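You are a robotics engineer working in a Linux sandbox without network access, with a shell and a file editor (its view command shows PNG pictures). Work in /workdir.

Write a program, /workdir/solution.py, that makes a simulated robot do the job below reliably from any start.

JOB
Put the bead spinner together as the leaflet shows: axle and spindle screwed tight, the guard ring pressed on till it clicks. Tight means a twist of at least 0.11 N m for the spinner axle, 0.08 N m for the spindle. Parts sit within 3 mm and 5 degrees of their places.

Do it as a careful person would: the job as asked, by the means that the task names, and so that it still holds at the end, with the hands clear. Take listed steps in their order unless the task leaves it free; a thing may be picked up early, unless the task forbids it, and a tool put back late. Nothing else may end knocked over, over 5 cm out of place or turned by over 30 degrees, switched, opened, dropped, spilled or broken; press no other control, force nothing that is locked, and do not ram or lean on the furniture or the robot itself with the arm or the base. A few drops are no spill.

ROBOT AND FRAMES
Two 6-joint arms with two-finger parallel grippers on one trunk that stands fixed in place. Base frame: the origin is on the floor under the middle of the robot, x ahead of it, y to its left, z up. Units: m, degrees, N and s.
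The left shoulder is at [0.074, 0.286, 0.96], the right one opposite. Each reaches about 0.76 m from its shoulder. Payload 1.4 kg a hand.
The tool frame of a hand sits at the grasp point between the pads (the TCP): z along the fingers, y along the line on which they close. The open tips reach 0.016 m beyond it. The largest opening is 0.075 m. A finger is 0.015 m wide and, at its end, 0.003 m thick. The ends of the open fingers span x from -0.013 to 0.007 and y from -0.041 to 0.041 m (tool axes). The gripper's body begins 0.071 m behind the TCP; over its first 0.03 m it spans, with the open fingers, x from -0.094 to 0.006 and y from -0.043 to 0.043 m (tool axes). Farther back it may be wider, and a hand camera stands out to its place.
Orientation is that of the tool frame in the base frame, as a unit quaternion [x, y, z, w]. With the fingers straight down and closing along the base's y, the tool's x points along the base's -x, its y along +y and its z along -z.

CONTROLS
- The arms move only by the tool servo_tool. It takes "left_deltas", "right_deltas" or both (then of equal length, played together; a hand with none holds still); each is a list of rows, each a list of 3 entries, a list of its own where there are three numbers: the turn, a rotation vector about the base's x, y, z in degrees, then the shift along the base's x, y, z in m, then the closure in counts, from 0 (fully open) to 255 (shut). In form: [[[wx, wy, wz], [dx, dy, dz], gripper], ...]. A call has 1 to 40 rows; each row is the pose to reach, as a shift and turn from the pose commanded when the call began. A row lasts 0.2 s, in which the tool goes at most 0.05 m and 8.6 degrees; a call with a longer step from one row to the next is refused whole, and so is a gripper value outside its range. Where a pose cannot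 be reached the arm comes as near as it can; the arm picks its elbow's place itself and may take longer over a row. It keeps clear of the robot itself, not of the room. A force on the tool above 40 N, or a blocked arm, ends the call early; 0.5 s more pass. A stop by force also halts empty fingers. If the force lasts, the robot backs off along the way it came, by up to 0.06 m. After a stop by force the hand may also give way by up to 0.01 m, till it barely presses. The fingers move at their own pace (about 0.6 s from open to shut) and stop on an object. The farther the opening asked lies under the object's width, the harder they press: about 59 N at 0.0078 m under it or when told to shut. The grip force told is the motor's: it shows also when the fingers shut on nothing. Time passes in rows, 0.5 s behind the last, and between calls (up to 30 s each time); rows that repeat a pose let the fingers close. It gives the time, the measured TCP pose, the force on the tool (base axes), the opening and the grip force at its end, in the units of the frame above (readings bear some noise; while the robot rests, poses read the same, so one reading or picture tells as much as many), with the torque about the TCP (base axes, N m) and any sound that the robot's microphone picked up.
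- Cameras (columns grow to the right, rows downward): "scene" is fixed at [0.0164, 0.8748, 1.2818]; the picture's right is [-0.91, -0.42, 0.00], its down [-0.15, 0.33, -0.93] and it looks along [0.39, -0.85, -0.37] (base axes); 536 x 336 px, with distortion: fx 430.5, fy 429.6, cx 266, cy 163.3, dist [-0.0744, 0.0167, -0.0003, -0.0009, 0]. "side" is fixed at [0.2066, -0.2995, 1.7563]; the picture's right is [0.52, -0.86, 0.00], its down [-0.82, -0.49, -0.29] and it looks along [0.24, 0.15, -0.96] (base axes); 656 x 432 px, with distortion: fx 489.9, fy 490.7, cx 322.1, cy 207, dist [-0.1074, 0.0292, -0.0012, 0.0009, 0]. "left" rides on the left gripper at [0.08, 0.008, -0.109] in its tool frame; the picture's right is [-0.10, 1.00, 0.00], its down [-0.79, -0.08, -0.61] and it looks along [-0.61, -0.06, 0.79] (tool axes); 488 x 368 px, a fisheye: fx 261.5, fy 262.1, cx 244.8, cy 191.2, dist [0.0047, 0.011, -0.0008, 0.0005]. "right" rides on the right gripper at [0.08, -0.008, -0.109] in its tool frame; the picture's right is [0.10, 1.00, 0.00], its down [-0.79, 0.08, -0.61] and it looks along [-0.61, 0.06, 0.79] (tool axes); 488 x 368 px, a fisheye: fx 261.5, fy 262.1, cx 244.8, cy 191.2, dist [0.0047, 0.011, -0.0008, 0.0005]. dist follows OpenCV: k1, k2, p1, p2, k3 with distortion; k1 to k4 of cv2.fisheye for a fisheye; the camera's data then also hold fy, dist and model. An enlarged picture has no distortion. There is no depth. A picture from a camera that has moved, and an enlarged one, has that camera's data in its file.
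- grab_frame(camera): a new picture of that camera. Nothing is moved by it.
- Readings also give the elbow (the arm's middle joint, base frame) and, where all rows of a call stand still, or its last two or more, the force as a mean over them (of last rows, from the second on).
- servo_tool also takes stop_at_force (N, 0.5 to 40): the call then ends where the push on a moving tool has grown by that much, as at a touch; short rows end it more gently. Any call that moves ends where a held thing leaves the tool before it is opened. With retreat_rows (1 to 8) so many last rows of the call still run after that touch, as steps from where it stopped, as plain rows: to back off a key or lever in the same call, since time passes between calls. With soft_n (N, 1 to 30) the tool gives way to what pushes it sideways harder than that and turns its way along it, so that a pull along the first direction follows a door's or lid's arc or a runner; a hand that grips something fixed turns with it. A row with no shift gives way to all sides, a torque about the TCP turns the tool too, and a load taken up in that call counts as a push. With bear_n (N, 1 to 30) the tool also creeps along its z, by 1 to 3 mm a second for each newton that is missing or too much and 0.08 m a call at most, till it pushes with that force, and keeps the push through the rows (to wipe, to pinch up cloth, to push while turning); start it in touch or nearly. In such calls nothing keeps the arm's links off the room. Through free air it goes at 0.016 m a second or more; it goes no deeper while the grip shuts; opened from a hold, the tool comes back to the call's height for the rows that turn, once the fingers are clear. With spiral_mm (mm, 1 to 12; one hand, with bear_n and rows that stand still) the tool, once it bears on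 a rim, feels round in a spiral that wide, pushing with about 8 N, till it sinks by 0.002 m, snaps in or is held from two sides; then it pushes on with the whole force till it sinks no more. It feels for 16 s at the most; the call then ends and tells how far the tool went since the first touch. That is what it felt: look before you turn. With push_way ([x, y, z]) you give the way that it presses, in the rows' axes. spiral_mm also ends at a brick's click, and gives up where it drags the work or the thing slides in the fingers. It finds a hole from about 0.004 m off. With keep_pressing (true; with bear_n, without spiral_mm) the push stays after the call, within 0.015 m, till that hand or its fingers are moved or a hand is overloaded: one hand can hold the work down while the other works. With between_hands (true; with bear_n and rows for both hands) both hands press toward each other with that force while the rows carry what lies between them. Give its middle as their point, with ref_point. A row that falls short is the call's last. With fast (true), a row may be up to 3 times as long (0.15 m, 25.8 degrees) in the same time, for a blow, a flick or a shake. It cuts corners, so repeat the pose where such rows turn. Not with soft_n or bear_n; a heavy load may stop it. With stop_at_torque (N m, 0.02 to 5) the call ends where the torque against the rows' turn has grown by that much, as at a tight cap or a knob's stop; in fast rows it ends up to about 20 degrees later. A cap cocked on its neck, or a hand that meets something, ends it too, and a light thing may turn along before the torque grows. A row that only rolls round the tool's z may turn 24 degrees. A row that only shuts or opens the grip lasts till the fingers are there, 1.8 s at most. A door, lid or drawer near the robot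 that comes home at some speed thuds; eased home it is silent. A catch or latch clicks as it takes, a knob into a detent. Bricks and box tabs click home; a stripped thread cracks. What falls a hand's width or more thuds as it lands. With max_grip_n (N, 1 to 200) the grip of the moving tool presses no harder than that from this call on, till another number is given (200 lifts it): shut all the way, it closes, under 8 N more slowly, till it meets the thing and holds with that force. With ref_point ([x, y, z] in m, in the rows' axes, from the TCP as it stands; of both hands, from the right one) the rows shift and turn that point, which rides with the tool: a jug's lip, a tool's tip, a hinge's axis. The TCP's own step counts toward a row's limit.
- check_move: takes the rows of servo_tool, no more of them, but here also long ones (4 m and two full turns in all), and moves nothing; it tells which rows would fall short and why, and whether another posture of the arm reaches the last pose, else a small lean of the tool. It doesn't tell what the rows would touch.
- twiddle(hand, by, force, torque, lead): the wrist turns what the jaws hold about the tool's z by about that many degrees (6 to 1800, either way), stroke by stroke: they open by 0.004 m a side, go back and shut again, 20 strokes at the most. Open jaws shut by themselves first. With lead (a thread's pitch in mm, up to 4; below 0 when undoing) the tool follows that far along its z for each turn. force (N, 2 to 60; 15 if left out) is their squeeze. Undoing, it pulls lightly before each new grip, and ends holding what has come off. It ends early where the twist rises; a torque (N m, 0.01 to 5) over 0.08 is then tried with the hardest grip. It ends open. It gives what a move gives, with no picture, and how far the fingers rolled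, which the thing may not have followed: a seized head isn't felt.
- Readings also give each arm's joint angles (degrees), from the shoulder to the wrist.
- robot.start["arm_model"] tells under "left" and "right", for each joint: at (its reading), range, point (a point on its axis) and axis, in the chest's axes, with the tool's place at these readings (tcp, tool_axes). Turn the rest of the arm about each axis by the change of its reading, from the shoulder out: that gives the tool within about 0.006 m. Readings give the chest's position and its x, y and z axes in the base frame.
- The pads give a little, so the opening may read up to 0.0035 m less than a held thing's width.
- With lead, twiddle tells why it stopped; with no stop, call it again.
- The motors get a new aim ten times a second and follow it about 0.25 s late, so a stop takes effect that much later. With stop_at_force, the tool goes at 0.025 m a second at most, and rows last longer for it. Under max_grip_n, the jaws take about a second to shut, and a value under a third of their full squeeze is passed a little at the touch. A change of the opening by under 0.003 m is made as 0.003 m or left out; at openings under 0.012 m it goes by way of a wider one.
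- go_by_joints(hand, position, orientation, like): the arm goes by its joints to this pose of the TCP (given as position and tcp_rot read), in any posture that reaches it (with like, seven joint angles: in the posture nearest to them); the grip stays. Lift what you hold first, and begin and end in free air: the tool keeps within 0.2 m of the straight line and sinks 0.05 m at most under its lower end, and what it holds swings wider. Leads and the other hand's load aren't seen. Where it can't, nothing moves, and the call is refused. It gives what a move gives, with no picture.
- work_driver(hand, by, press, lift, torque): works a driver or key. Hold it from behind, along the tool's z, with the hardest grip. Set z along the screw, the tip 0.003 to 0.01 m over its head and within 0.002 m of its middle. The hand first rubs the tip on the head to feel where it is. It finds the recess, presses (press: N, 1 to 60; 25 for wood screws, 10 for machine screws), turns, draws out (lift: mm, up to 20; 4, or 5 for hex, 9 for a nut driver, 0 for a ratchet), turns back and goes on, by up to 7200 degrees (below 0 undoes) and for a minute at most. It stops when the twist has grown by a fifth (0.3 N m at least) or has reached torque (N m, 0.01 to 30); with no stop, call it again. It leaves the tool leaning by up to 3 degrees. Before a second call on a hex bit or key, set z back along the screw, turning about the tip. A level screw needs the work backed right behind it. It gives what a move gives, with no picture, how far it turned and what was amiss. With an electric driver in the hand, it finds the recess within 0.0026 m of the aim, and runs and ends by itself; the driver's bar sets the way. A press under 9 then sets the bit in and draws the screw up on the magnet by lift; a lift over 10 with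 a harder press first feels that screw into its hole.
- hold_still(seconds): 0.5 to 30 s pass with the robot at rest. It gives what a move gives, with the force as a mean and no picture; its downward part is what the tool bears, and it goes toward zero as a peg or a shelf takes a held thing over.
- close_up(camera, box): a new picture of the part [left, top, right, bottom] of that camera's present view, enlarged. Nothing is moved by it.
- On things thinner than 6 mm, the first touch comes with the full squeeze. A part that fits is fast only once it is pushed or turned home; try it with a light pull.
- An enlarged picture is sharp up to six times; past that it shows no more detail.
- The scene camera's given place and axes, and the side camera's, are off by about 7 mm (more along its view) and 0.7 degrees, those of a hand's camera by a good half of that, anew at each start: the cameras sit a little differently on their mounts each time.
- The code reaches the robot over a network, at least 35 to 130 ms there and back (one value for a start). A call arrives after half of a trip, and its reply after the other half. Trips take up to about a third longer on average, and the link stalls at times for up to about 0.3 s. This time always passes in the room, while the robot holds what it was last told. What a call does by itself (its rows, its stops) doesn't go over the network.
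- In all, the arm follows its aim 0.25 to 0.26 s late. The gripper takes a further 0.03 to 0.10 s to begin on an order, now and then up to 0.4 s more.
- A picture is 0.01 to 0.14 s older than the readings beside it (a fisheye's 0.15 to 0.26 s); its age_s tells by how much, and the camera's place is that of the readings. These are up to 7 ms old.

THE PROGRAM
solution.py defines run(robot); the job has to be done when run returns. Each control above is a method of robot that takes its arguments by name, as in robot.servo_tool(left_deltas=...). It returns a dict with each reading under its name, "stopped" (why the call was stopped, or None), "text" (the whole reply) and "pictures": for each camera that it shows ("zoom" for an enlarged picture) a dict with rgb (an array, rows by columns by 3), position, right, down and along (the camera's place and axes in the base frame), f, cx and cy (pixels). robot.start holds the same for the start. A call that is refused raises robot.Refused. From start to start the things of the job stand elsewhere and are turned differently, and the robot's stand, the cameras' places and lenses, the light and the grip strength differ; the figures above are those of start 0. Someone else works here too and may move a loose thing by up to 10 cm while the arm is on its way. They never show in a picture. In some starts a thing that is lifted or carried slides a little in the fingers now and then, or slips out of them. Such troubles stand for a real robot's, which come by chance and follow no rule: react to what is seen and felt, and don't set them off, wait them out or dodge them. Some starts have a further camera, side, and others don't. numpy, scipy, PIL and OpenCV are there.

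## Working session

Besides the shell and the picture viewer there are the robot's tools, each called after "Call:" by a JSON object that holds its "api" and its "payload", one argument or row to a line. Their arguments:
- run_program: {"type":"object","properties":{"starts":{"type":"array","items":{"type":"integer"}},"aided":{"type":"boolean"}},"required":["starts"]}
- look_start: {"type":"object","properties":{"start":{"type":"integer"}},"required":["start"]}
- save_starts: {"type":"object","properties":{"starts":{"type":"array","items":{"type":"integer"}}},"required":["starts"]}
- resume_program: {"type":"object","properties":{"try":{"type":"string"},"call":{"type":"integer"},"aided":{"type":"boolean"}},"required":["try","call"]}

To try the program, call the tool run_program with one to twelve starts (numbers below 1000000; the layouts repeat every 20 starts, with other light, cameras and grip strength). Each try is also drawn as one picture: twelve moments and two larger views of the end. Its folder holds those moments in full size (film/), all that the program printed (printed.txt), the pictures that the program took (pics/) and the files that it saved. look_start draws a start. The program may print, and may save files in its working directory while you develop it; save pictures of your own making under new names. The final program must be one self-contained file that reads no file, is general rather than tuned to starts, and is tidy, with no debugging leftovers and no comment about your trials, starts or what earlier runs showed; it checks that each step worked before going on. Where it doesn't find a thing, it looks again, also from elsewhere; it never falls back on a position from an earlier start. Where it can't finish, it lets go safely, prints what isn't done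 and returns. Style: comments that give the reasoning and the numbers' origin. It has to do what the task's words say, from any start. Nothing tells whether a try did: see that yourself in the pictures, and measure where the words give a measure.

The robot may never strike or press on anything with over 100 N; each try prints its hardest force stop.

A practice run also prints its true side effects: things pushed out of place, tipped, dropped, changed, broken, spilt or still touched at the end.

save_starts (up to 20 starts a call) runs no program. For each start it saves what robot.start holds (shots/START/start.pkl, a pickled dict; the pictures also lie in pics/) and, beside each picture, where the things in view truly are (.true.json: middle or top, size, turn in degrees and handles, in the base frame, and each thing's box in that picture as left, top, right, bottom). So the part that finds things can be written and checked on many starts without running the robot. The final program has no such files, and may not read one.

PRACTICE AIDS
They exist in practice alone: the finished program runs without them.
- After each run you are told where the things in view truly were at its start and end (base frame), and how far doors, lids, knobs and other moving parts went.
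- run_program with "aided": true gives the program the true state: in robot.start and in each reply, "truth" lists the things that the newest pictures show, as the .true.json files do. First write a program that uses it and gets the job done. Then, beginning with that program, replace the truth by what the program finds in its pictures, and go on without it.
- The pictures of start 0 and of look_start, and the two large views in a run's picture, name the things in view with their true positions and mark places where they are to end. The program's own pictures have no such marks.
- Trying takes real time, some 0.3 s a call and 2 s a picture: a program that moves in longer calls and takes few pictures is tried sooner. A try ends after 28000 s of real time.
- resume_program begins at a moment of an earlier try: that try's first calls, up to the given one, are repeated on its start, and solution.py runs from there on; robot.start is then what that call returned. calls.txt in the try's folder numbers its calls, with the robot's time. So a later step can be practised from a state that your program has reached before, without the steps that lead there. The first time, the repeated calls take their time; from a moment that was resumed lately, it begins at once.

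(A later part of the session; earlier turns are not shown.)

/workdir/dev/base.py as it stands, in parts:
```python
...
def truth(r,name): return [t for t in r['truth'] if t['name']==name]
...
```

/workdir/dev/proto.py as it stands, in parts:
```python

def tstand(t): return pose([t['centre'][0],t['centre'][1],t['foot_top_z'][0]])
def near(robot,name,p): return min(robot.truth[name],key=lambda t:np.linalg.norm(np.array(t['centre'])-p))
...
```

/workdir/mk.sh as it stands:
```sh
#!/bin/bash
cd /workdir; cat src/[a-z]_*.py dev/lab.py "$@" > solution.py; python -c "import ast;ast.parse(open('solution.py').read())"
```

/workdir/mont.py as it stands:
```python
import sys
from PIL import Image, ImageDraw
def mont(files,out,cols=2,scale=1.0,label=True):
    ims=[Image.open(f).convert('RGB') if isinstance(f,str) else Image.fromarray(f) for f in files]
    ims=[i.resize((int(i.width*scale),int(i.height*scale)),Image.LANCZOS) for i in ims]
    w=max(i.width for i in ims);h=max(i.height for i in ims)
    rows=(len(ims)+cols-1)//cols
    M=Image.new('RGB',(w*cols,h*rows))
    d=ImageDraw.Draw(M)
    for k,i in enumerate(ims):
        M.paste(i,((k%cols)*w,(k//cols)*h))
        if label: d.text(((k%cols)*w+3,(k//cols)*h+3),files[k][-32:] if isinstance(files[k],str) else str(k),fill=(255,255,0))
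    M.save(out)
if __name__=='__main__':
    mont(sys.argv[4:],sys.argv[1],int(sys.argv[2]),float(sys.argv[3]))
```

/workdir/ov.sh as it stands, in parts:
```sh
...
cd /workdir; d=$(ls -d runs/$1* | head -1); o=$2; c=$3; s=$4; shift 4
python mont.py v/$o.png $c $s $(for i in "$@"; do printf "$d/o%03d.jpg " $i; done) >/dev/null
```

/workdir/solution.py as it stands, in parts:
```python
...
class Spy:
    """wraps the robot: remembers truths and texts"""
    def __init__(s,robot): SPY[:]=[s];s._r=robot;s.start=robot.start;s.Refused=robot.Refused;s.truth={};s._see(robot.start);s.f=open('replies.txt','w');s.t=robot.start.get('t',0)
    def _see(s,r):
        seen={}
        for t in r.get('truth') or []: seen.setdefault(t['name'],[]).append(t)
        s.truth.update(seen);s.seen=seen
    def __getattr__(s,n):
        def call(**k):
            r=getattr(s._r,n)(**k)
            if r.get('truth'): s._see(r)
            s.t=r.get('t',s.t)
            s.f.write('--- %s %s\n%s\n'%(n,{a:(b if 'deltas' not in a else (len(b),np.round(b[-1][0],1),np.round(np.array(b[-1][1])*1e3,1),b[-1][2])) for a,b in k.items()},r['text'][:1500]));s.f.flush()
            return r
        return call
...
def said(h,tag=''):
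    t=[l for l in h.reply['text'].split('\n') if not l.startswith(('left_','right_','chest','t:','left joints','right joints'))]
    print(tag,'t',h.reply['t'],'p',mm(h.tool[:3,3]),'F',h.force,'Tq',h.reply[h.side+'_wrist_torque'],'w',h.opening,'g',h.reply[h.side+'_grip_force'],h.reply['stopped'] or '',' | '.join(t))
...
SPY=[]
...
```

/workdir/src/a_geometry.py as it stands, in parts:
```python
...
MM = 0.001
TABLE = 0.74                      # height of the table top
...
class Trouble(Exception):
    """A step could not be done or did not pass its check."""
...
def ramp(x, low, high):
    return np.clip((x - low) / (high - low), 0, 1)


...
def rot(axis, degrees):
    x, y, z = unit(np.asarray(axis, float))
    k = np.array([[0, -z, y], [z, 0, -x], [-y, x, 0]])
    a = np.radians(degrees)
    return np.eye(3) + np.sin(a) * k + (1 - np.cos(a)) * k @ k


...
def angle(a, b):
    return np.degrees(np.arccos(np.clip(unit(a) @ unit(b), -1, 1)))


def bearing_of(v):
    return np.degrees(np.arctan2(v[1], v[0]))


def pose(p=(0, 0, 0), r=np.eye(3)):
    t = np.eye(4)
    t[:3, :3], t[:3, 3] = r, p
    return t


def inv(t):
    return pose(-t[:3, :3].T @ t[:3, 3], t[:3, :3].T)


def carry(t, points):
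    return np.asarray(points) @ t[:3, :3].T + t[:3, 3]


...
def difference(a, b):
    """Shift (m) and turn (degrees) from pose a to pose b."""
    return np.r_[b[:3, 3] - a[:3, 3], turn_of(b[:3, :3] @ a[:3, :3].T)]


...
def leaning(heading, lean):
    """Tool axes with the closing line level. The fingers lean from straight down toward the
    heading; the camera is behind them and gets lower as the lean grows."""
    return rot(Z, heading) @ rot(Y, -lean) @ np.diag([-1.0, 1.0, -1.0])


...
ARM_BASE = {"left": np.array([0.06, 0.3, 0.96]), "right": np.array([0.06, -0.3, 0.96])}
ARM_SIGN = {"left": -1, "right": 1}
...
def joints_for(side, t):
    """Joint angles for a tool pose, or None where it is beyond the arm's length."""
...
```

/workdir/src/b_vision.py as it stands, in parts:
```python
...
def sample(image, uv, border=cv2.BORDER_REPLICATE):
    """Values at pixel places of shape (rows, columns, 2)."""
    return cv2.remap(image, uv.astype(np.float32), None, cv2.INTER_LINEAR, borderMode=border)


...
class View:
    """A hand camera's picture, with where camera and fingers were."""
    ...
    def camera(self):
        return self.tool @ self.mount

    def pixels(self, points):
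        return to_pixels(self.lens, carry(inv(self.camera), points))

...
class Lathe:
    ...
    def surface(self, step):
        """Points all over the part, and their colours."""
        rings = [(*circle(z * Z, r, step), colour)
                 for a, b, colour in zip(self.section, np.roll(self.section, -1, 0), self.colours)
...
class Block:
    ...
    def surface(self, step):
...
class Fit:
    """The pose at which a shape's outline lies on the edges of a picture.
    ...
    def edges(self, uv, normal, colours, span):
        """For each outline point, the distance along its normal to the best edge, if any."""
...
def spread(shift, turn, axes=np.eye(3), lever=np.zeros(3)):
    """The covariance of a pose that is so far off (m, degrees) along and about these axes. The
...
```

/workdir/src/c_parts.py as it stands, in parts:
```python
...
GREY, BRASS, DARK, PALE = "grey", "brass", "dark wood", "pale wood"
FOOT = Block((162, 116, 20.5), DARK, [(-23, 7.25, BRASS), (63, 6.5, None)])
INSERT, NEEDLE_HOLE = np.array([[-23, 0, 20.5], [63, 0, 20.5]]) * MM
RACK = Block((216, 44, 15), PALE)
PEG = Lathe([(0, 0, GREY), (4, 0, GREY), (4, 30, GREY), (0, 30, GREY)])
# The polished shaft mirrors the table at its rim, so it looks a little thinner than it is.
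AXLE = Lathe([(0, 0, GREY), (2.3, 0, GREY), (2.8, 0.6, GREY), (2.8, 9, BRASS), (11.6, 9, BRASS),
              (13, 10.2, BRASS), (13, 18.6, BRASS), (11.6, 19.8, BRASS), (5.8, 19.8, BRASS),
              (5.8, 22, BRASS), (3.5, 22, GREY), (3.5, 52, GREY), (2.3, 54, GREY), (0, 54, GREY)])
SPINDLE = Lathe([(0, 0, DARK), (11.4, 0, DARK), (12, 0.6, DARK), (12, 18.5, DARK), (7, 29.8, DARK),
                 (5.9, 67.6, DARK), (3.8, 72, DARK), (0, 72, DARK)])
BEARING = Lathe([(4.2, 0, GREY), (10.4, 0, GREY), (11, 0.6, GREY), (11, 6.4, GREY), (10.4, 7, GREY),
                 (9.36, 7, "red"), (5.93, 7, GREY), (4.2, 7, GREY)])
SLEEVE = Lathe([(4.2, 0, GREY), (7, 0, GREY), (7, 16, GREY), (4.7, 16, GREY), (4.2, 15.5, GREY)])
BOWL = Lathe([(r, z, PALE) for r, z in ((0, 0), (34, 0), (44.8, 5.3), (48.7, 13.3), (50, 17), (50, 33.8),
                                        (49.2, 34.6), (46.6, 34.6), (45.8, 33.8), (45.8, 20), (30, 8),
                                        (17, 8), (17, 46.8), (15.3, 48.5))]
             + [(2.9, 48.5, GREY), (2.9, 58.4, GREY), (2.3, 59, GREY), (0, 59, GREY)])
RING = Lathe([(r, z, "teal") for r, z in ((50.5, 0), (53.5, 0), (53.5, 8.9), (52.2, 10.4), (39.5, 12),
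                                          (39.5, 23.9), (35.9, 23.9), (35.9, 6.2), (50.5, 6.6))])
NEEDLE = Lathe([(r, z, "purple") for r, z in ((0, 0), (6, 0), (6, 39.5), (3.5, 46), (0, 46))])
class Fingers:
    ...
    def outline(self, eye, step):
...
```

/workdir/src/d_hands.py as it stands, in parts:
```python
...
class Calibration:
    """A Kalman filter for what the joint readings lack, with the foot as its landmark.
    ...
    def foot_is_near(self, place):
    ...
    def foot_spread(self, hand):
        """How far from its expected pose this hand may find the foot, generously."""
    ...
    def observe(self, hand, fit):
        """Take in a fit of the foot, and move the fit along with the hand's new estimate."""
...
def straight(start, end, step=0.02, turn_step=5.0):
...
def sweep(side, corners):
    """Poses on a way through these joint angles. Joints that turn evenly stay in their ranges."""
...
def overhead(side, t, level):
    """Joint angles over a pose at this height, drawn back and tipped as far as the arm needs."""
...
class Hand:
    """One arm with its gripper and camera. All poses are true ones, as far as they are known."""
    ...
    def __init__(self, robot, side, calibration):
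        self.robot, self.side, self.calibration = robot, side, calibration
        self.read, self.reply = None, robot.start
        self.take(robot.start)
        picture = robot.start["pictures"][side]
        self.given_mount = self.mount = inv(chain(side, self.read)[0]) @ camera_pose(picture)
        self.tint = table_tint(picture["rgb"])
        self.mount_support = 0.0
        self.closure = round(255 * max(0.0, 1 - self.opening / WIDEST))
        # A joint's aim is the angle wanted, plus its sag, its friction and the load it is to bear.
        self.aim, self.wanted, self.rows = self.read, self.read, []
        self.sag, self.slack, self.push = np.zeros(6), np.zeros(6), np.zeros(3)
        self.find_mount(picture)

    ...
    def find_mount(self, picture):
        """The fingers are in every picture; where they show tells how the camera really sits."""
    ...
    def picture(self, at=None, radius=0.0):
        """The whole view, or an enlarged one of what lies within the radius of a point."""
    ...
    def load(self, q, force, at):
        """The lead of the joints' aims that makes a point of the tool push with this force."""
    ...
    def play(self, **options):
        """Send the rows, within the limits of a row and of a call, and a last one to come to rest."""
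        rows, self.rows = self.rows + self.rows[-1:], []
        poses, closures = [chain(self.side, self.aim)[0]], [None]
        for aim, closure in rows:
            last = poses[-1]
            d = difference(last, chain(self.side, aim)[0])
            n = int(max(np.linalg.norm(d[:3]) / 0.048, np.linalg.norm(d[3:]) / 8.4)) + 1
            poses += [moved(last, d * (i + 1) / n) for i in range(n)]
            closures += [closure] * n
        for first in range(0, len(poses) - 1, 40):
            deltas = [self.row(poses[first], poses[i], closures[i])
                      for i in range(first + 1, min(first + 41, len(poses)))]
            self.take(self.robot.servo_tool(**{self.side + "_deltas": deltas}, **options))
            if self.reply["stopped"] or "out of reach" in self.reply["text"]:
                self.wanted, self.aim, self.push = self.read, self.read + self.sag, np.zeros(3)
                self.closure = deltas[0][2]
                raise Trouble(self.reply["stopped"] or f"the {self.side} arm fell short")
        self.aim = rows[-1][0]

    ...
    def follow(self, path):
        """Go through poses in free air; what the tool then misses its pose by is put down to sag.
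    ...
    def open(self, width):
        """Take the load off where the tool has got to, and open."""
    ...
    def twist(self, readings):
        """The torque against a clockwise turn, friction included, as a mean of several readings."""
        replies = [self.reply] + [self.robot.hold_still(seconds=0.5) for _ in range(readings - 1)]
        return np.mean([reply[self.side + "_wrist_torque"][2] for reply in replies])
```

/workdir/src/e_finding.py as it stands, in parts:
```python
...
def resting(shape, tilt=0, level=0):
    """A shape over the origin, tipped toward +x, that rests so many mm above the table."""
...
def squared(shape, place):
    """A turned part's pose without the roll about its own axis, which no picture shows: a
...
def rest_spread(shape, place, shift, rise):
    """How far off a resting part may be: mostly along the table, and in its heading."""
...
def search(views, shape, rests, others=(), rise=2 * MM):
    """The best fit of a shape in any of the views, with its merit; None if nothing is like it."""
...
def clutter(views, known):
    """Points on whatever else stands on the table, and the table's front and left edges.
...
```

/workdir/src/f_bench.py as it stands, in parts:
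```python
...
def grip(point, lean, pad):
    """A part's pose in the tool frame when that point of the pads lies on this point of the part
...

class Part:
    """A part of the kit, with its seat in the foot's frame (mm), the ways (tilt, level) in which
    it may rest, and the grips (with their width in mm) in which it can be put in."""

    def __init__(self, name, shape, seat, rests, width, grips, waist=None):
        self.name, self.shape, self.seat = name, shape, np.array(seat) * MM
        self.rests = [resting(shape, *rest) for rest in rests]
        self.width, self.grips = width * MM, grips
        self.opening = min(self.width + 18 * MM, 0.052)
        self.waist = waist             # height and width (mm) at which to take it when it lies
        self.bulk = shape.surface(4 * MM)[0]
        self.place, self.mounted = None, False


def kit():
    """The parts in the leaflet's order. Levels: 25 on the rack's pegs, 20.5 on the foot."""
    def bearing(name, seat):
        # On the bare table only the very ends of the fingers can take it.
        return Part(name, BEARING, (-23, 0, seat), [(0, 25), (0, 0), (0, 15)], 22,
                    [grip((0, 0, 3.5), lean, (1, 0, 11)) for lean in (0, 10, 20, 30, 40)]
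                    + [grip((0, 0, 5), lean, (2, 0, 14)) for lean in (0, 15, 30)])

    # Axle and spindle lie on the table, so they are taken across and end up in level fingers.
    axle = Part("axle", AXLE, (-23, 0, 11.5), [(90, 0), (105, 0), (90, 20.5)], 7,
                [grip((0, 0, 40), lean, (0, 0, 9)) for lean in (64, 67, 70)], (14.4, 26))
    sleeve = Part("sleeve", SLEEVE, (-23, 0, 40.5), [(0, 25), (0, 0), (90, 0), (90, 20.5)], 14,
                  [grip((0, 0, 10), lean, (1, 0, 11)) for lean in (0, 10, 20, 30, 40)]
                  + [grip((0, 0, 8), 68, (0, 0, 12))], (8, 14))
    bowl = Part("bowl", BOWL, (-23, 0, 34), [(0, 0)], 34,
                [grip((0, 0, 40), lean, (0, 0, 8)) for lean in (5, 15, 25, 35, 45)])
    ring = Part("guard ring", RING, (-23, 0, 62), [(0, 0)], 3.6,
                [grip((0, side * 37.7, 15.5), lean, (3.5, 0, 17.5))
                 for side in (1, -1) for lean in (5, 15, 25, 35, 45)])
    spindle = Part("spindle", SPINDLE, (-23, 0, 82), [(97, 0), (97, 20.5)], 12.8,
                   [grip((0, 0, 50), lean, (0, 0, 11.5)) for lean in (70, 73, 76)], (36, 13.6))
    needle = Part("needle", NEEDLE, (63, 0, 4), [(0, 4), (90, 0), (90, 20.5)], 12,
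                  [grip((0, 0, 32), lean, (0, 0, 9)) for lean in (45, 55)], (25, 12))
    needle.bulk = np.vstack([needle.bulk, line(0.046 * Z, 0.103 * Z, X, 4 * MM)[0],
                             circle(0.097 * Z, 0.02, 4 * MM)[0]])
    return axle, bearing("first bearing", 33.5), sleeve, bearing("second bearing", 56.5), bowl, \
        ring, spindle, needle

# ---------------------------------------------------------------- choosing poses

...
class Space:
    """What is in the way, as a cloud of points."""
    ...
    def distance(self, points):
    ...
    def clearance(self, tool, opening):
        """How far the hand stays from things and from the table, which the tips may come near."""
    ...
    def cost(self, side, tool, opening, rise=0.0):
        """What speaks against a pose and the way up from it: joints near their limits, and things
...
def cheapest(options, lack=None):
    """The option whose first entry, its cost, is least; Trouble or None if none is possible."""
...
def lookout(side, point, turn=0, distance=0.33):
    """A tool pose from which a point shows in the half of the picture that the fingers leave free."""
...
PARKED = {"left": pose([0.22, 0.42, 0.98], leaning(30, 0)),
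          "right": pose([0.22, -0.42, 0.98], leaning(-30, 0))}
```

```bash
cd /workdir; cat > src/g_handling.py <<'E'


# ---------------------------------------------------------------- taking and bringing things

class Bench:
    """The two hands, what they know of the things before them, and how they handle them."""

    def __init__(self, robot):
        self.calibration = Calibration()
        self.hands = {side: Hand(robot, side, self.calibration) for side in ARM_BASE}
        self.parts = kit()
        self.rack, self.surveys = None, 0
        self.clutter, self.front, self.left = np.zeros((0, 3)), 0.0, 0.0

    # -- what is where

    @property
    def foot(self):
        return self.calibration.foot

    def seat(self, part):
        return self.foot @ pose(part.seat)

    def things(self, but=None):
        """(shape, pose) of all that is known to stand or lie about."""
        things = [(FOOT, self.foot)] if self.surveys else []
        if self.rack is not None:
            things += [(RACK, self.rack)] + [(PEG, self.rack @ pose(x * X)) for x in PEGS]
        return things + [(part.shape, self.seat(part) if part.mounted else part.place) for part in self.parts
                         if part is not but and (part.mounted or part.place is not None)]

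    def space(self, but=None):
        return Space([self.clutter] + [carry(place, shape.surface(4 * MM)[0])
                                       for shape, place in self.things(but)])

    def covers(self, hand, shapes, near, but=None):
        """What may hide these shapes at a point from a hand's camera."""
        things = self.things(but) + ([(hand.part.shape, hand.tool @ hand.held)] if hand.part else [])
        return [(shape, place) for shape, place in things if shape not in shapes
                and np.linalg.norm(carry(place, shape.middle) - near) < shape.size / 2 + 0.09]

    # -- getting about

    def travel(self, hand, target):
        """Take the lowest way on which the hand, and the part in it, stay clear of everything."""
        space, side, start = self.space(), hand.side, hand.meant

        def gap(tool):
            bulk = carry(tool @ hand.held, hand.part.bulk) if hand.part else tool[None, :3, 3]
            return min(space.clearance(tool, hand.opening), space.distance(bulk), bulk[:, 2].min() - TABLE)

        ends = [joints_for(side, start), joints_for(side, target)]
        if ends[1] is None:
            raise Trouble(f"the {side} arm cannot reach there")
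        enough, ways = min(0.02, 0.8 * gap(start), 0.8 * gap(target)), []
        for lift in (None, 0, 0.03, 0.06, 0.1, 0.15, 0.21):
            over = [overhead(side, t, max(start[2, 3], target[2, 3]) + lift)
                    for t in (start, target) if lift is not None]
            path = sweep(side, [ends[0], *over, ends[1]])
            ways.append((-min(gap(t) for a, b in zip([start] + path, path)
                              for t in straight(a, b, 0.02, 5)), path))
            if -ways[-1][0] >= enough:
                break
        hand.follow(cheapest(ways)[1])

    def park(self, hand):
        if np.linalg.norm((hand.meant - PARKED[hand.side])[:3, 3]) > 0.04:
            self.travel(hand, PARKED[hand.side])

    def use(self, side):
        """That hand, with the other one out of its way."""
        self.park(self.hands[OTHER[side]])
        return self.hands[side]

    # -- looking

    def sight(self, hand):
        """Fit the foot in the whole view, which tells where the hand really is."""
        view, calibration = hand.picture(), self.calibration
        if not hand.part:
            hand.find_mount(view.lens)
            view.mount = hand.mount

        def fit_foot():
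            return Fit(view, FOOT, self.foot, calibration.foot_spread(hand),
                       self.covers(hand, [FOOT], self.foot[:3, 3]))

        fit = fit_foot() if self.surveys else None
        if fit is None or fit.support < 0.5:
            found = search([view], FOOT, [resting(FOOT)], rise=8 * MM)
            if found and found.merit > 0.55:
                calibration.foot_is_near(found.pose)
                self.surveys = max(1, self.surveys)
                fit = fit_foot()
        seen = fit is not None and fit.support > 0.5 and fit.count > 25
        if seen:
            calibration.observe(hand, fit)
        return view, seen

    def look(self, hand, shape, place, doubt, but=None):
        """Fit a shape in an enlarged picture of where it should be."""
        middle = carry(place, shape.middle)
        view = hand.picture(middle, 0.65 * shape.size + 2 * np.sqrt(doubt.diagonal()[:3].max()))
        own = [member for member, _ in shape.members] if isinstance(shape, Stack) else [shape]
        return Fit(view, shape, place, doubt, self.covers(hand, own, middle, but))

    def survey(self):
        """Look over the table with both hands, from other places each time, and find everything."""
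        for x, y, heading in ((0.34, 0.06, -20), (0.34, -0.08, -35), (0.36, 0.2, 0), (0.42, 0.04, -30)):
            if not self.surveys:
                self.travel(self.use("left"), pose([x, y, 1.02], leaning(heading, 8)))
                self.sight(self.hands["left"])
        if not self.surveys:
            raise Trouble("the foot is not to be seen")
        views, change = [], (0, -20, 15)[(self.surveys - 1) % 3]
        self.surveys += 1
        for side, hand in self.hands.items():
            outward = -ARM_SIGN[side]
            for back, aside, turn in ((0.02, 0, -25), (0.06, 0.07, 35), (0.06, 0.18, 0)):
                tool = lookout(side, self.foot[:3, 3] + [-back, outward * aside, 0], outward * (turn + change))
                if tool is not None:
                    self.travel(self.use(side), tool)
                    views.append((self.sight(hand)[0], self.foot))
        # Each view stands right against the foot as that was reckoned at the time.
        for view, foot_then in views:
            if np.linalg.norm(difference(foot_then, self.foot)[:3]) < 0.02:
                view.tool = self.foot @ inv(foot_then) @ view.tool
        self.find_all([view for view, _ in views])

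    def find_all(self, views):
        """Find the rack and the loose parts, the big ones first: what is found is not taken twice."""
        loose = [part for part in self.parts if not part.mounted]
        self.rack = None
        for part in loose:
            part.place = None
        fit = search(views, RACK, [resting(RACK)], self.things())
        if fit and fit.merit > 0.5:
            self.rack = squared(RACK, fit.pose)
            if self.rack[0, 0] < 0:                    # the needle's end is the far one
                self.rack = self.rack @ pose(r=rot(Z, 180))
        for part in sorted(loose, key=lambda part: (part.slot is not None, part.seat[2])):
            fit = self.find_in_rack(views, part) or search(views, part.shape, part.rests, [
                (shape, place) for shape, place in self.things() if isinstance(shape, Lathe)])
            if fit and fit.merit > 0.35:
                part.place = squared(part.shape, fit.pose)
        self.clutter, self.front, self.left = clutter(views, self.things())

    def find_in_rack(self, views, part):
        if self.rack is not None and part.slot is not None:
            place = pose(carry(self.rack, part.slot))
            fits = [Fit(view, part.shape, place, rest_spread(part.shape, place, 3 * MM, 1.5 * MM),
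                        [(RACK, self.rack)]) for view in views]
            for fit in fits:
                fit.merit = fit.support * ramp(fit.count, 6, 14)
            best = sorted(fits, key=lambda fit: fit.merit)[-2:]
            return best[1] if best[0].merit > 0.3 else None
E
python - <<'E'
import re
p='/workdir/src/f_bench.py';s=open(p).read()
a=s.index('class Part:');b=s.index('# ---------------------------------------------------------------- choosing poses')
s=s[:a]+'''class Part:
    """A part of the kit, with its seat in the foot's frame, the ways (tilt, level) in which it may
    rest, its width in the grips in which it can be put in, and its slot in the rack; all in mm."""

    def __init__(self, name, shape, seat, rests, width, grips, waist=None, slot=None):
        self.name, self.shape, self.seat = name, shape, np.array(seat) * MM
        self.rests = [resting(shape, *rest) for rest in rests]
        self.width, self.grips = width * MM, grips
        self.opening = min(self.width + 18 * MM, 0.052)
        self.waist = waist             # height and width at which to take it when it lies
        self.slot = slot and np.array(slot) * MM
        self.bulk = shape.surface(4 * MM)[0]
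        self.place, self.mounted = None, False


def kit():
    """The parts in the leaflet's order. Levels: 15 on the rack, 20.5 on the foot."""
    def bearing(name, seat, slot):
        # On the bare table only the very ends of the fingers can take it.
        return Part(name, BEARING, (-23, 0, seat), [(0, 0), (0, 15), (0, 25)], 22,
                    [grip((0, 0, 3.5), lean, (1, 0, 11)) for lean in (0, 10, 20, 30, 40)]
                    + [grip((0, 0, 5), lean, (2, 0, 14)) for lean in (0, 15, 30)], slot=(slot, 0, 25))

    # Axle and spindle lie on the table, so they are taken across and end up in level fingers.
    axle = Part("axle", AXLE, (-23, 0, 11.5), [(90, 0), (105, 0), (90, 20.5)], 7,
                [grip((0, 0, 40), lean, (0, 0, 9)) for lean in (64, 67, 70)], (14.4, 26))
    sleeve = Part("sleeve", SLEEVE, (-23, 0, 40.5), [(0, 0), (0, 25), (90, 0), (90, 20.5)], 14,
                  [grip((0, 0, 10), lean, (1, 0, 11)) for lean in (0, 10, 20, 30, 40)]
                  + [grip((0, 0, 8), 68, (0, 0, 12))], (8, 14), (-48, 0, 25))
    bowl = Part("bowl", BOWL, (-23, 0, 34), [(0, 0)], 34,
                [grip((0, 0, 40), lean, (0, 0, 8)) for lean in (5, 15, 25, 35, 45)])
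    ring = Part("guard ring", RING, (-23, 0, 62), [(0, 0)], 3.6,
                [grip((0, side * 37.7, 15.5), lean, (3.5, 0, 17.5))
                 for side in (1, -1) for lean in (5, 15, 25, 35, 45)])
    spindle = Part("spindle", SPINDLE, (-23, 0, 82), [(97, 0), (97, 20.5)], 12.8,
                   [grip((0, 0, 50), lean, (0, 0, 11.5)) for lean in (70, 73, 76)], (36, 13.6))
    needle = Part("needle", NEEDLE, (63, 0, 4), [(90, 0), (90, 20.5), (0, 4)], 12,
                  [grip((0, 0, 32), lean, (0, 0, 9)) for lean in (45, 55)], (25, 12), (81, 0, 4))
    return (axle, bearing("first bearing", 33.5, -90), sleeve, bearing("second bearing", 56.5, -6), bowl,
            ring, spindle, needle)


'''+s[b:]
s+='''OTHER = {"left": "right", "right": "left"}
'''
open(p,'w').write(s)
p='/workdir/src/c_parts.py';s=open(p).read()
s=s.replace('''(0, 30, GREY)])
''','''(0, 30, GREY)])
PEGS = np.array([-90, -48, -6]) * MM
''',1)
open(p,'w').write(s)
p='/workdir/src/d_hands.py';s=open(p).read()
s=s.replace('''        self.mount_support = 0.0
''','''        self.mount_support = 0.0
        self.part, self.held = None, np.eye(4)         # what it carries, and its pose in the tool frame
''',1)
open(p,'w').write(s)
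E
cat > dev/lab.py <<'E'


# ---- development helpers
import pickle,time,sys,os,traceback
np.set_printoptions(precision=2,suppress=True,linewidth=170)
def overlay(fits,scale=1,gamma=0.8,view=None):
    v=view or fits[0].view;im=cv2.resize((255*(v.lens['rgb']/255.)**gamma).astype(np.uint8),None,fx=scale,fy=scale,interpolation=cv2.INTER_CUBIC)
    for k,f in enumerate(fits):
        p,uv,n,c=f.outline()
        if len(p)<2: continue
        g,ok=f.edges(uv,n,c,3)
        for u,o,gg in zip(uv,ok,g):
            x,y=(int(round(t)) for t in (u+.5)*scale-.5)
            cv2.rectangle(im,(x,y),(x+1,y+1),(0,255,255) if o and abs(gg)<1.3 else (255,0,255),-1)
        cv2.putText(im,'%.2f/%d'%(f.support,f.count),(30,28+14*k),0,0.45,(255,255,0),1)
    return im
NPIC=[0];SPY=[]
def keep(im,tag=''):
    im=np.ascontiguousarray(im);cv2.putText(im,tag,(30,14),0,0.45,(255,255,0),1);cv2.imwrite('o%03d.jpg'%NPIC[0],im[...,::-1]);NPIC[0]+=1;return NPIC[0]-1
def mm(d): return np.round(np.array(d)*([1e3]*3+[1]*3)[:len(d)],1)
def log(*a):
    if SPY:
        with open('log.txt','a') as f: print('%4d %6.1f'%(SPY[0].n,SPY[0].t),*a,file=f)
class Spy:
    """wraps the robot: remembers truths and texts"""
    def __init__(s,robot,n=0): SPY[:]=[s];s._r=robot;s.start=robot.start;s.Refused=robot.Refused;s.truth={};s._see(robot.start);s.f=open('replies.txt','w');s.t=robot.start.get('t',0);s.n=n
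    def _see(s,r):
        seen={}
        for t in r.get('truth') or []: seen.setdefault(t['name'],[]).append(t)
        s.truth.update(seen);s.seen=seen
    def __getattr__(s,n):
        def call(**k):
            s.n+=1;r=getattr(s._r,n)(**k)
            if r.get('truth'): s._see(r)
            s.t=r.get('t',s.t)
            s.f.write('--- %d %s %s\n%s\n'%(s.n,n,{a:(b if 'deltas' not in a else (len(b),np.round(b[-1][0],1),np.round(np.array(b[-1][1])*1e3,1),b[-1][2])) for a,b in k.items()},r['text'][:1500]));s.f.flush()
            odd=[l for l in r['text'].split('\n') if not l.startswith(('left_','right_','chest','t:','left joints','right joints'))]
            if odd and n in('servo_tool','hold_still'): log('SAID',' | '.join(odd)[:250])
            return r
        return call
def tell(*names):
    r=SPY[0]
    return ' '.join('T:%s %s y%d t%d z%s'%(n[-6:],t['centre'][:2],t['yaw'],t['tilt'],t['foot_top_z'][0]) for n in names for t in r.seen.get(n,[]))
SHAPES={k:v for k,v in list(globals().items()) if k.isupper() and hasattr(v,'outline')}
def shape_name(sh): return next((k for k,v in SHAPES.items() if v is sh),type(sh).__name__)
class Pk(pickle.Pickler):
    def persistent_id(s,o):
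        if isinstance(o,Spy): return 'robot'
        if isinstance(o,type) and o.__name__ in globals() and globals()[o.__name__] is o: return 'class:'+o.__name__
        if hasattr(o,'outline') and not isinstance(o,type) and shape_name(o) in SHAPES: return shape_name(o)
class Upk(pickle.Unpickler):
    def persistent_load(s,k): return (SPY[0] if SPY else None) if k=='robot' else globals()[k[6:]] if k.startswith('class:') else SHAPES[k]
def save(o,path,mode='wb'):
    with open(path,mode) as f: Pk(f).dump(o)
def restore(path):
    with open(path,'rb') as f: return Upk(f).load()
def dump(job,name):
    r=SPY[0];save(dict(job=job,start=r.start,n=r.n),'job_%s.pkl'%name);log('DUMP',name)
def undump(robot,path):
    r=Spy(robot);d=restore(path);r.start=d['start'];r.n=d['n'];fresh={p.name:p for p in kit()}
    for p in d['job'].parts: p.__dict__.update({k:v for k,v in fresh[p.name].__dict__.items() if k not in('place','mounted')})
    return d['job']
def record(f,tag):
    if not SPY: return
    v=f.view;k=keep(overlay([f]),tag)
    save(dict(lens=v.lens,tint=v.tint,tool=v.tool,mount=v.mount,opening=v.opening,shape=f.shape,guess=f.guess,spread=np.linalg.inv(f.prior),covers=f.covers,pose=f.pose,support=f.support,truth=SPY[0].seen,tag=tag),'fit%03d.pkl'%k)
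    log('  o%03d'%k,tag,'%.2f/%d'%(f.support,f.count),mm(difference(f.guess,f.pose)))
def wrap_method(cls,name,after):
    old=getattr(cls,name)
    def new(s,*a,**k):
        r=old(s,*a,**k);after(s,r,*a,**k);return r
    setattr(cls,name,new)
wrap_method(Bench,'look',lambda s,f,hand,shape,*a,**k:record(f,hand.side[0]+' '+shape_name(shape)))
wrap_method(Calibration,'observe',lambda s,r,hand,f:record(f,hand.side[0]+' sight'))
def _found(s,r,views):
    log('FOUND foot',mm(s.foot[:3,3])[:2],round(s.calibration.state[26]),'rack',None if s.rack is None else mm(s.rack[:3,3])[:2],*['%s %s'%(p.name[-6:],None if p.place is None else (*np.int32(mm(carry(p.place,p.shape.middle))).tolist(),int(bearing_of(p.place[:3,2])),int(angle(p.place[:3,2],Z)))) for p in s.parts if not p.mounted])
    if SPY: save(dict(views=views,job=s,truth=SPY[0].truth),'survey%d.pkl'%s.surveys)
wrap_method(Bench,'find_all',_found)
E
cat > dev/y2.py <<'E'
def run(robot):
    robot=Spy(robot);b=Bench(robot);b.survey();dump(b,'surveyed');n=b.parts[-1]
    if n.place is None: print('no needle');return
    space=b.space(n);h=b.use('right');a=bearing_of(n.place[:3,3]-ARM_BASE['right'])
    for turn,lean,up in((0,45,.085),(-50,55,.07),(45,55,.07),(0,70,.04),(0,25,.11)):
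        r=leaning(a+turn,lean);t=pose(n.place[:3,3]+(.032+up)*Z-.04*(r@Z)*[1,1,0]-r@[0,0,.009],r)
        c=b.space().cost('right',t,.075)
        if not np.isfinite(c): print('skip',turn,lean);continue
        b.travel(h,t);f=b.look(h,NEEDLE,n.place,spread([.006,.006,.002],[1,1,.01]),n);p=f.pose[:3,3]
        v=h.picture(p+.08*Z,.04);k=keep(v.lens['rgb']);save(dict(view=v,pose=f.pose,truth=robot.seen),'hook%d.pkl'%k);log(tell('beading needle','peg block'))
    hole=carry(b.foot,NEEDLE_HOLE);r=leaning(bearing_of(hole-ARM_BASE['right']),35);b.travel(h,pose(hole+.06*Z-.03*(r@Z)*[1,1,0],r));b.sight(h)
    v=h.picture(carry(b.foot,NEEDLE_HOLE),.02);keep(v.lens['rgb'])
E
./mk.sh dev/y2.py
```

```text
(no output)
```

Call:
{"api": "run_program", "payload": {
  "starts": [10,11],
  "aided": true
}}

```text
start 10: the program ran to its end; ended at 75 s after 31 calls; force stops 0; side effects: none; picture: runs/034_start10/film.png
truly, at the start (base frame, m): spinner foot middle [0.464, -0.097, 0.75], turned -87.0 degrees; ball bearing middle [0.388, -0.274, 0.768], turned 91.0 degrees; ball bearing middle [0.304, -0.276, 0.768], turned 91.0 degrees; spacer sleeve middle [0.346, -0.275, 0.773], turned 91.0 degrees; spinner bowl middle [0.459, 0.086, 0.77], turned 88.0 degrees; beading needle middle [0.476, -0.275, 0.796], turned 111.0 degrees; spinner axle middle [0.335, -0.083, 0.753], turned -11.0 degrees; guard ring middle [0.331, 0.064, 0.752], turned -84.0 degrees; spindle middle [0.296, -0.159, 0.75], turned -178.0 degrees; peg block middle [0.394, -0.274, 0.755], turned -89.0 degrees; brake cheek middle [0.358, -0.465, 0.774], turned -93.0 degrees; plain cheek middle [0.428, -0.465, 0.771], turned -86.0 degrees; coil bridge middle [0.503, -0.425, 0.779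], turned 3.0 degrees; leaflet middle [0.64, -0.075, 0.873], turned -90.0 degrees; brake cheek middle [0.358, -0.545, 0.774], turned -87.0 degrees; plain cheek middle [0.428, -0.545, 0.771], turned -94.0 degrees
truly, at the end (base frame, m): spinner foot middle [0.464, -0.097, 0.75], turned -87.0 degrees; ball bearing middle [0.388, -0.274, 0.768], turned 91.0 degrees; ball bearing middle [0.304, -0.276, 0.768], turned 91.0 degrees; spacer sleeve middle [0.346, -0.275, 0.773], turned 91.0 degrees; spinner bowl middle [0.459, 0.086, 0.77], turned 88.0 degrees; beading needle middle [0.476, -0.275, 0.796], turned 111.0 degrees; spinner axle middle [0.335, -0.083, 0.753], turned -11.0 degrees; guard ring middle [0.331, 0.064, 0.752], turned -84.0 degrees; spindle middle [0.296, -0.159, 0.75], turned -178.0 degrees; peg block middle [0.394, -0.274, 0.755], turned -89.0 degrees; leaflet middle [0.64, -0.075, 0.873], turned -90.0 degrees; coil bridge middle [0.503, -0.425, 0.779], turned 3.0 degrees; plain cheek middle [0.428, -0.465, 0.771], turned -86.0 degrees; brake cheek middle [0.358, -0.465, 0.774], turned -93.0 degrees; coil bridge middle [0.503, -0.535, 0.779], turned -3.0 degrees; plain cheek middle [0.428, -0.545, 0.771], turned -94.0 degrees
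skip 0 70

start 11: the program ran to its end; ended at 77 s after 31 calls; force stops 0; side effects: none; picture: runs/034_start11/film.png
truly, at the start (base frame, m): spinner foot middle [0.417, -0.059, 0.75], turned -83.0 degrees; ball bearing middle [0.333, -0.209, 0.768], turned 93.0 degrees; ball bearing middle [0.249, -0.213, 0.768], turned 93.0 degrees; spacer sleeve middle [0.291, -0.211, 0.773], turned 93.0 degrees; spinner bowl middle [0.419, 0.128, 0.77], turned -89.0 degrees; beading needle middle [0.42, -0.207, 0.796], turned 113.0 degrees; spinner axle middle [0.277, -0.007, 0.753], turned -166.0 degrees; guard ring middle [0.291, 0.118, 0.752], turned 84.0 degrees; spindle middle [0.292, -0.095, 0.75], turned 106.0 degrees; peg block middle [0.339, -0.208, 0.755], turned -87.0 degrees; coil bridge middle [0.453, -0.425, 0.779], turned 3.0 degrees; leaflet middle [0.597, -0.07, 0.873], turned -90.0 degrees; brake cheek middle [0.308, -0.465, 0.774], turned -93.0 degrees; plain cheek middle [0.378, -0.465, 0.771], turned -86.0 degrees; brake cheek middle [0.308, -0.545, 0.774], turned -87.0 degrees; plain cheek middle [0.378, -0.545, 0.771], turned -94.0 degrees
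truly, at the end (base frame, m): spinner foot middle [0.417, -0.059, 0.75], turned -83.0 degrees; ball bearing middle [0.333, -0.209, 0.768], turned 93.0 degrees; ball bearing middle [0.249, -0.213, 0.768], turned 93.0 degrees; spacer sleeve middle [0.291, -0.211, 0.773], turned 93.0 degrees; spinner bowl middle [0.419, 0.128, 0.77], turned -89.0 degrees; beading needle middle [0.42, -0.207, 0.796], turned 113.0 degrees; spinner axle middle [0.277, -0.007, 0.753], turned -166.0 degrees; guard ring middle [0.291, 0.118, 0.752], turned 84.0 degrees; spindle middle [0.292, -0.095, 0.75], turned 106.0 degrees; peg block middle [0.339, -0.208, 0.755], turned -87.0 degrees; leaflet middle [0.597, -0.07, 0.873], turned -90.0 degrees; coil bridge middle [0.453, -0.425, 0.779], turned 3.0 degrees; plain cheek middle [0.378, -0.465, 0.771], turned -86.0 degrees; brake cheek middle [0.308, -0.465, 0.774], turned -93.0 degrees; coil bridge middle [0.453, -0.535, 0.779], turned -3.0 degrees; plain cheek middle [0.378, -0.545, 0.771], turned -94.0 degrees
skip 0 70
```

```bash
cd /workdir; cut -c1-330 runs/034_start10/log.txt; cut -c1-330 runs/034_start11/log.txt | tail -12; python mont.py v/a.png 5 0.8 runs/034_start1{0,1}/o0{08,10,12,14,15}.jpg
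```

```text
   3    4.9   o000 l sight 0.67/72 [-6.3  6.5 -0.4 -0.3 -0.4  0.9]
   5    9.1   o001 l sight 0.90/169 [-11.3   0.5  -0.2  -0.1  -0.3  -3.2]
   7   12.3   o002 l sight 0.63/110 [-4.3  0.8  0.5 -0.1 -0.7  0. ]
   9   14.6   o003 l sight 0.81/75 [-0.6  2.7  0.2 -1.  -0.6 -0.2]
  12   22.3   o004 r sight 0.83/90 [-3.  -2.4 -0.2  0.1  0.  -0.9]
  14   26.0   o005 r sight 0.66/162 [-2.  -0.9  0.5 -0.1 -0.1 -1.2]
  16   28.2   o006 r sight 0.60/141 [-1.1 -0.9 -0.2  0.3  0.  -0.5]
  16   28.2 FOUND foot [460.7 -96.6] -86 rack [ 394.6 -275.3] axle (330, -85, 751, -30, 90) earing (302, -278, 770, 0, 0) sleeve (346, -277, 774, 0, 0) earing (387, -275, 770, 0, 0) bowl (456, 86, 763, 0, 0) d ring (326, 64, 751, 0, 0) pindle (293, -161, 749, 123, 96) needle (480, -271, 769, 0, 0)
  16   28.2 DUMP surveyed
  18   60.6   o007 r NEEDLE 0.98/91 [ 6.4 -1.8  1.1 -0.2 -0.9 -0. ]
  19   60.6 T:needle [0.476, -0.275] y111 t0 z0.744 T: block [0.394, -0.274] y-89 t0 z0.74
  21   63.8   o009 r NEEDLE 0.90/86 [ 2.8 -2.5 -0.4 -0.6  0.1  0. ]
  22   63.8 T:needle [0.476, -0.275] y111 t0 z0.744 T: block [0.394, -0.274] y-89 t0 z0.74
  24   68.7   o011 r NEEDLE 0.98/93 [ 6.5 -0.4  2.1 -0.3 -1.4 -0. ]
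  25   68.7 T:needle [0.476, -0.275] y111 t0 z0.744 T: block [0.394, -0.274] y-89 t0 z0.74
  27   71.9   o013 r NEEDLE 0.91/93 [ 6.1 -0.7 -0.7 -0.1 -1.4 -0. ]
  28   71.9 T:needle [0.476, -0.275] y111 t0 z0.744 T: block [0.394, -0.274] y-89 t0 z0.74
  30   74.3   o015 r sight 0.84/308 [-0.   0.  -0.3  0.2 -0.2 -0. ]
  16   29.3   o006 r sight 0.62/136 [ 1.3  1.6 -0.6  0.1  0.1 -0.1]
  16   29.3 FOUND foot [421.9 -60.5] -83 rack [ 344.3 -210.3] axle (281, -8, 752, 171, 89) earing (252, -215, 771, 0, 0) sleeve (293, -213, 775, 0, 0) earing (336, -213, 772, 0, 0) bowl (422, 129, 766, 0, 0) d ring (292, 118, 754, 0, 0) pindle (294, -93, 752, 48, 96) needle (433, -205, 771, 0, 0)
  16   29.3 DUMP surveyed
  18   61.8   o007 r NEEDLE 0.93/89 [ 4.   0.8 -0.  -0.8 -0.7  0. ]
  19   61.8 T:needle [0.42, -0.207] y113 t0 z0.744 T: block [0.339, -0.208] y-87 t0 z0.74
  21   65.2   o009 r NEEDLE 0.94/93 [ 2.4 -3.6  2.3 -1.4  0.1  0. ]
  22   65.2 T:needle [0.42, -0.207] y113 t0 z0.744 T: block [0.339, -0.208] y-87 t0 z0.74
  24   70.6   o011 r NEEDLE 0.83/94 [-0.8  0.3  3.1  0.4 -0.5 -0. ]
  25   70.6 T:needle [0.42, -0.207] y113 t0 z0.744 T: block [0.339, -0.208] y-87 t0 z0.74
  27   74.0   o013 r NEEDLE 0.87/95 [ 2.3  1.4 -0.7 -0.6 -0.8  0. ]
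  28   74.0 T:needle [0.42, -0.207] y113 t0 z0.744 T: block [0.339, -0.208] y-87 t0 z0.74
  30   76.6   o015 r sight 0.84/309 [-0.4  0.5 -0.2  0.  -0.2 -0.4]
```

View /workdir/v/a.png

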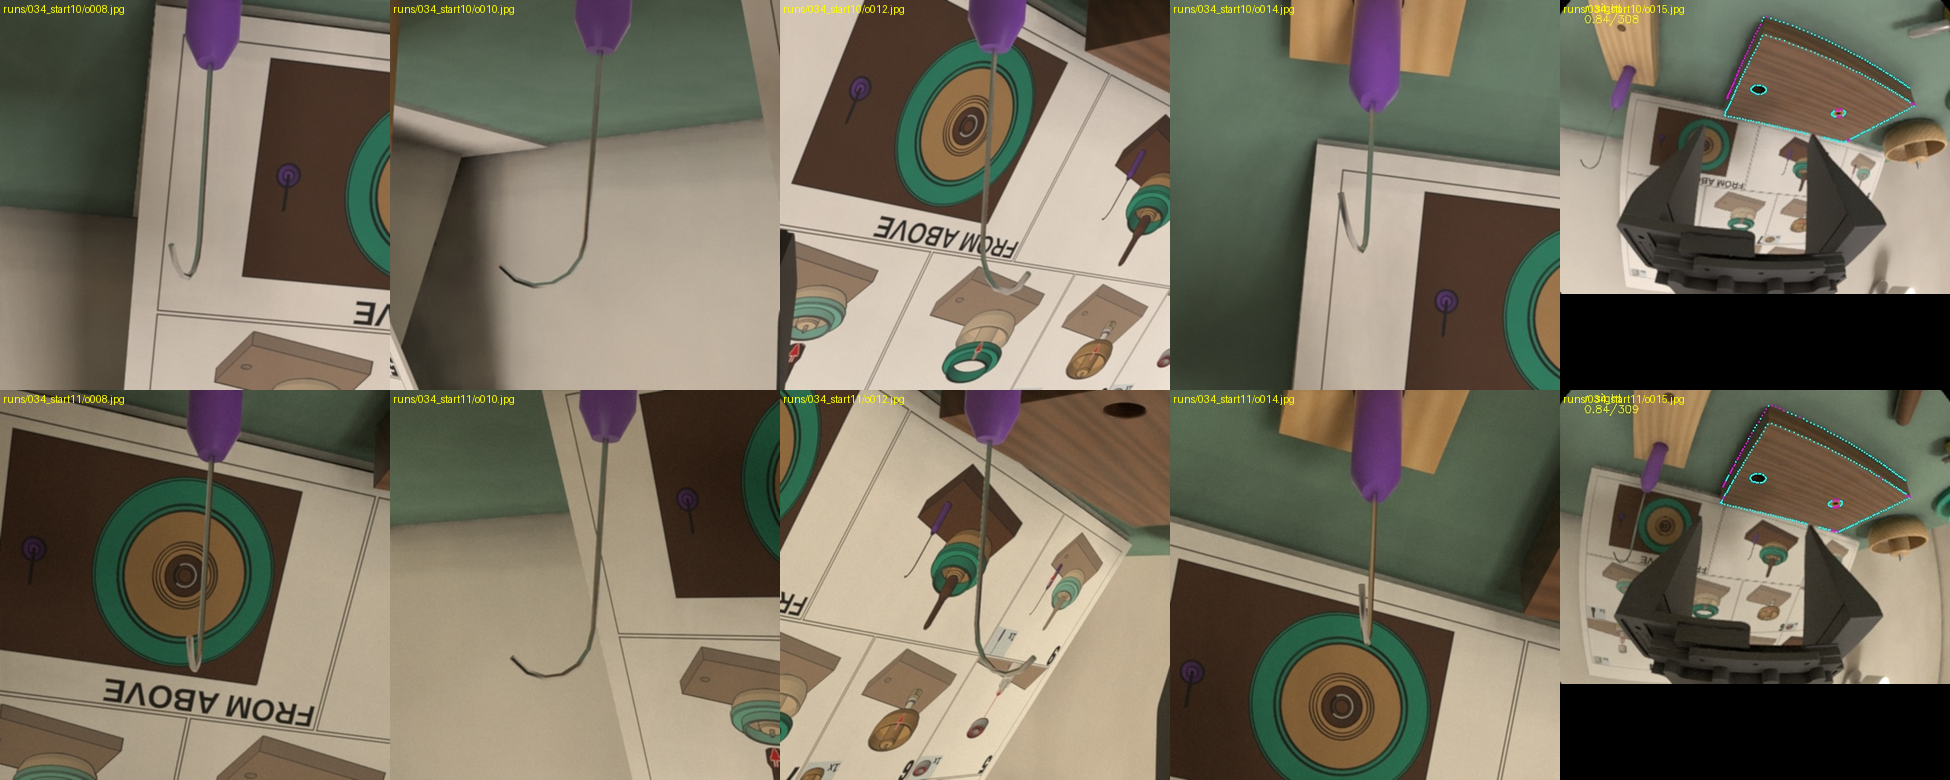

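```bash
cd /workdir; cat > dev/off.py <<'E'
# offline helpers
import glob,sys,os,pickle
sys.path.insert(0,'/workdir');os.chdir('/workdir')
for f in sorted(glob.glob('/workdir/src/[a-z]_*.py'))+['/workdir/dev/lab.py']: exec(compile(open(f).read(),f,'exec'))
from mont import mont
def viewof(e): return View(e['lens'],e['tint'],e['tool'],e['mount'],e['opening'])
def refit(path):
    e=restore(path);return Fit(viewof(e),e['shape'],e['guess'],e['spread'],e['covers'])
E
cat > dev/t7.py <<'E'
exec(open('/workdir/dev/off.py').read())
ims=[]
for s,k in((10,10),(11,10),(10,12),(11,12)):
    d=restore('runs/034_start%d/hook%d.pkl'%(s,k));v=d['view'];P=d['pose'];t=d['truth']['beading needle'][0];hd=t['yaw']+90
    r,z=np.meshgrid(np.arange(-10,30,.1),np.arange(110,40,-.1));pts=carry(P,(r[...,None]*(rot(Z,hd)@X)+z[...,None]*Z)*MM)
    im=sample(v.lens['rgb'],v.pixels(pts)).copy()
    for x in range(0,400,50): im[:,x]=(im[:,x]*.6).astype(np.uint8)
    for y in range(0,700,50): im[y]=(im[y]*.6).astype(np.uint8)
    ims.append(im)
mont(ims,'v/a.png',4,1)
E
python dev/t7.py
```

```text
(no output)
```

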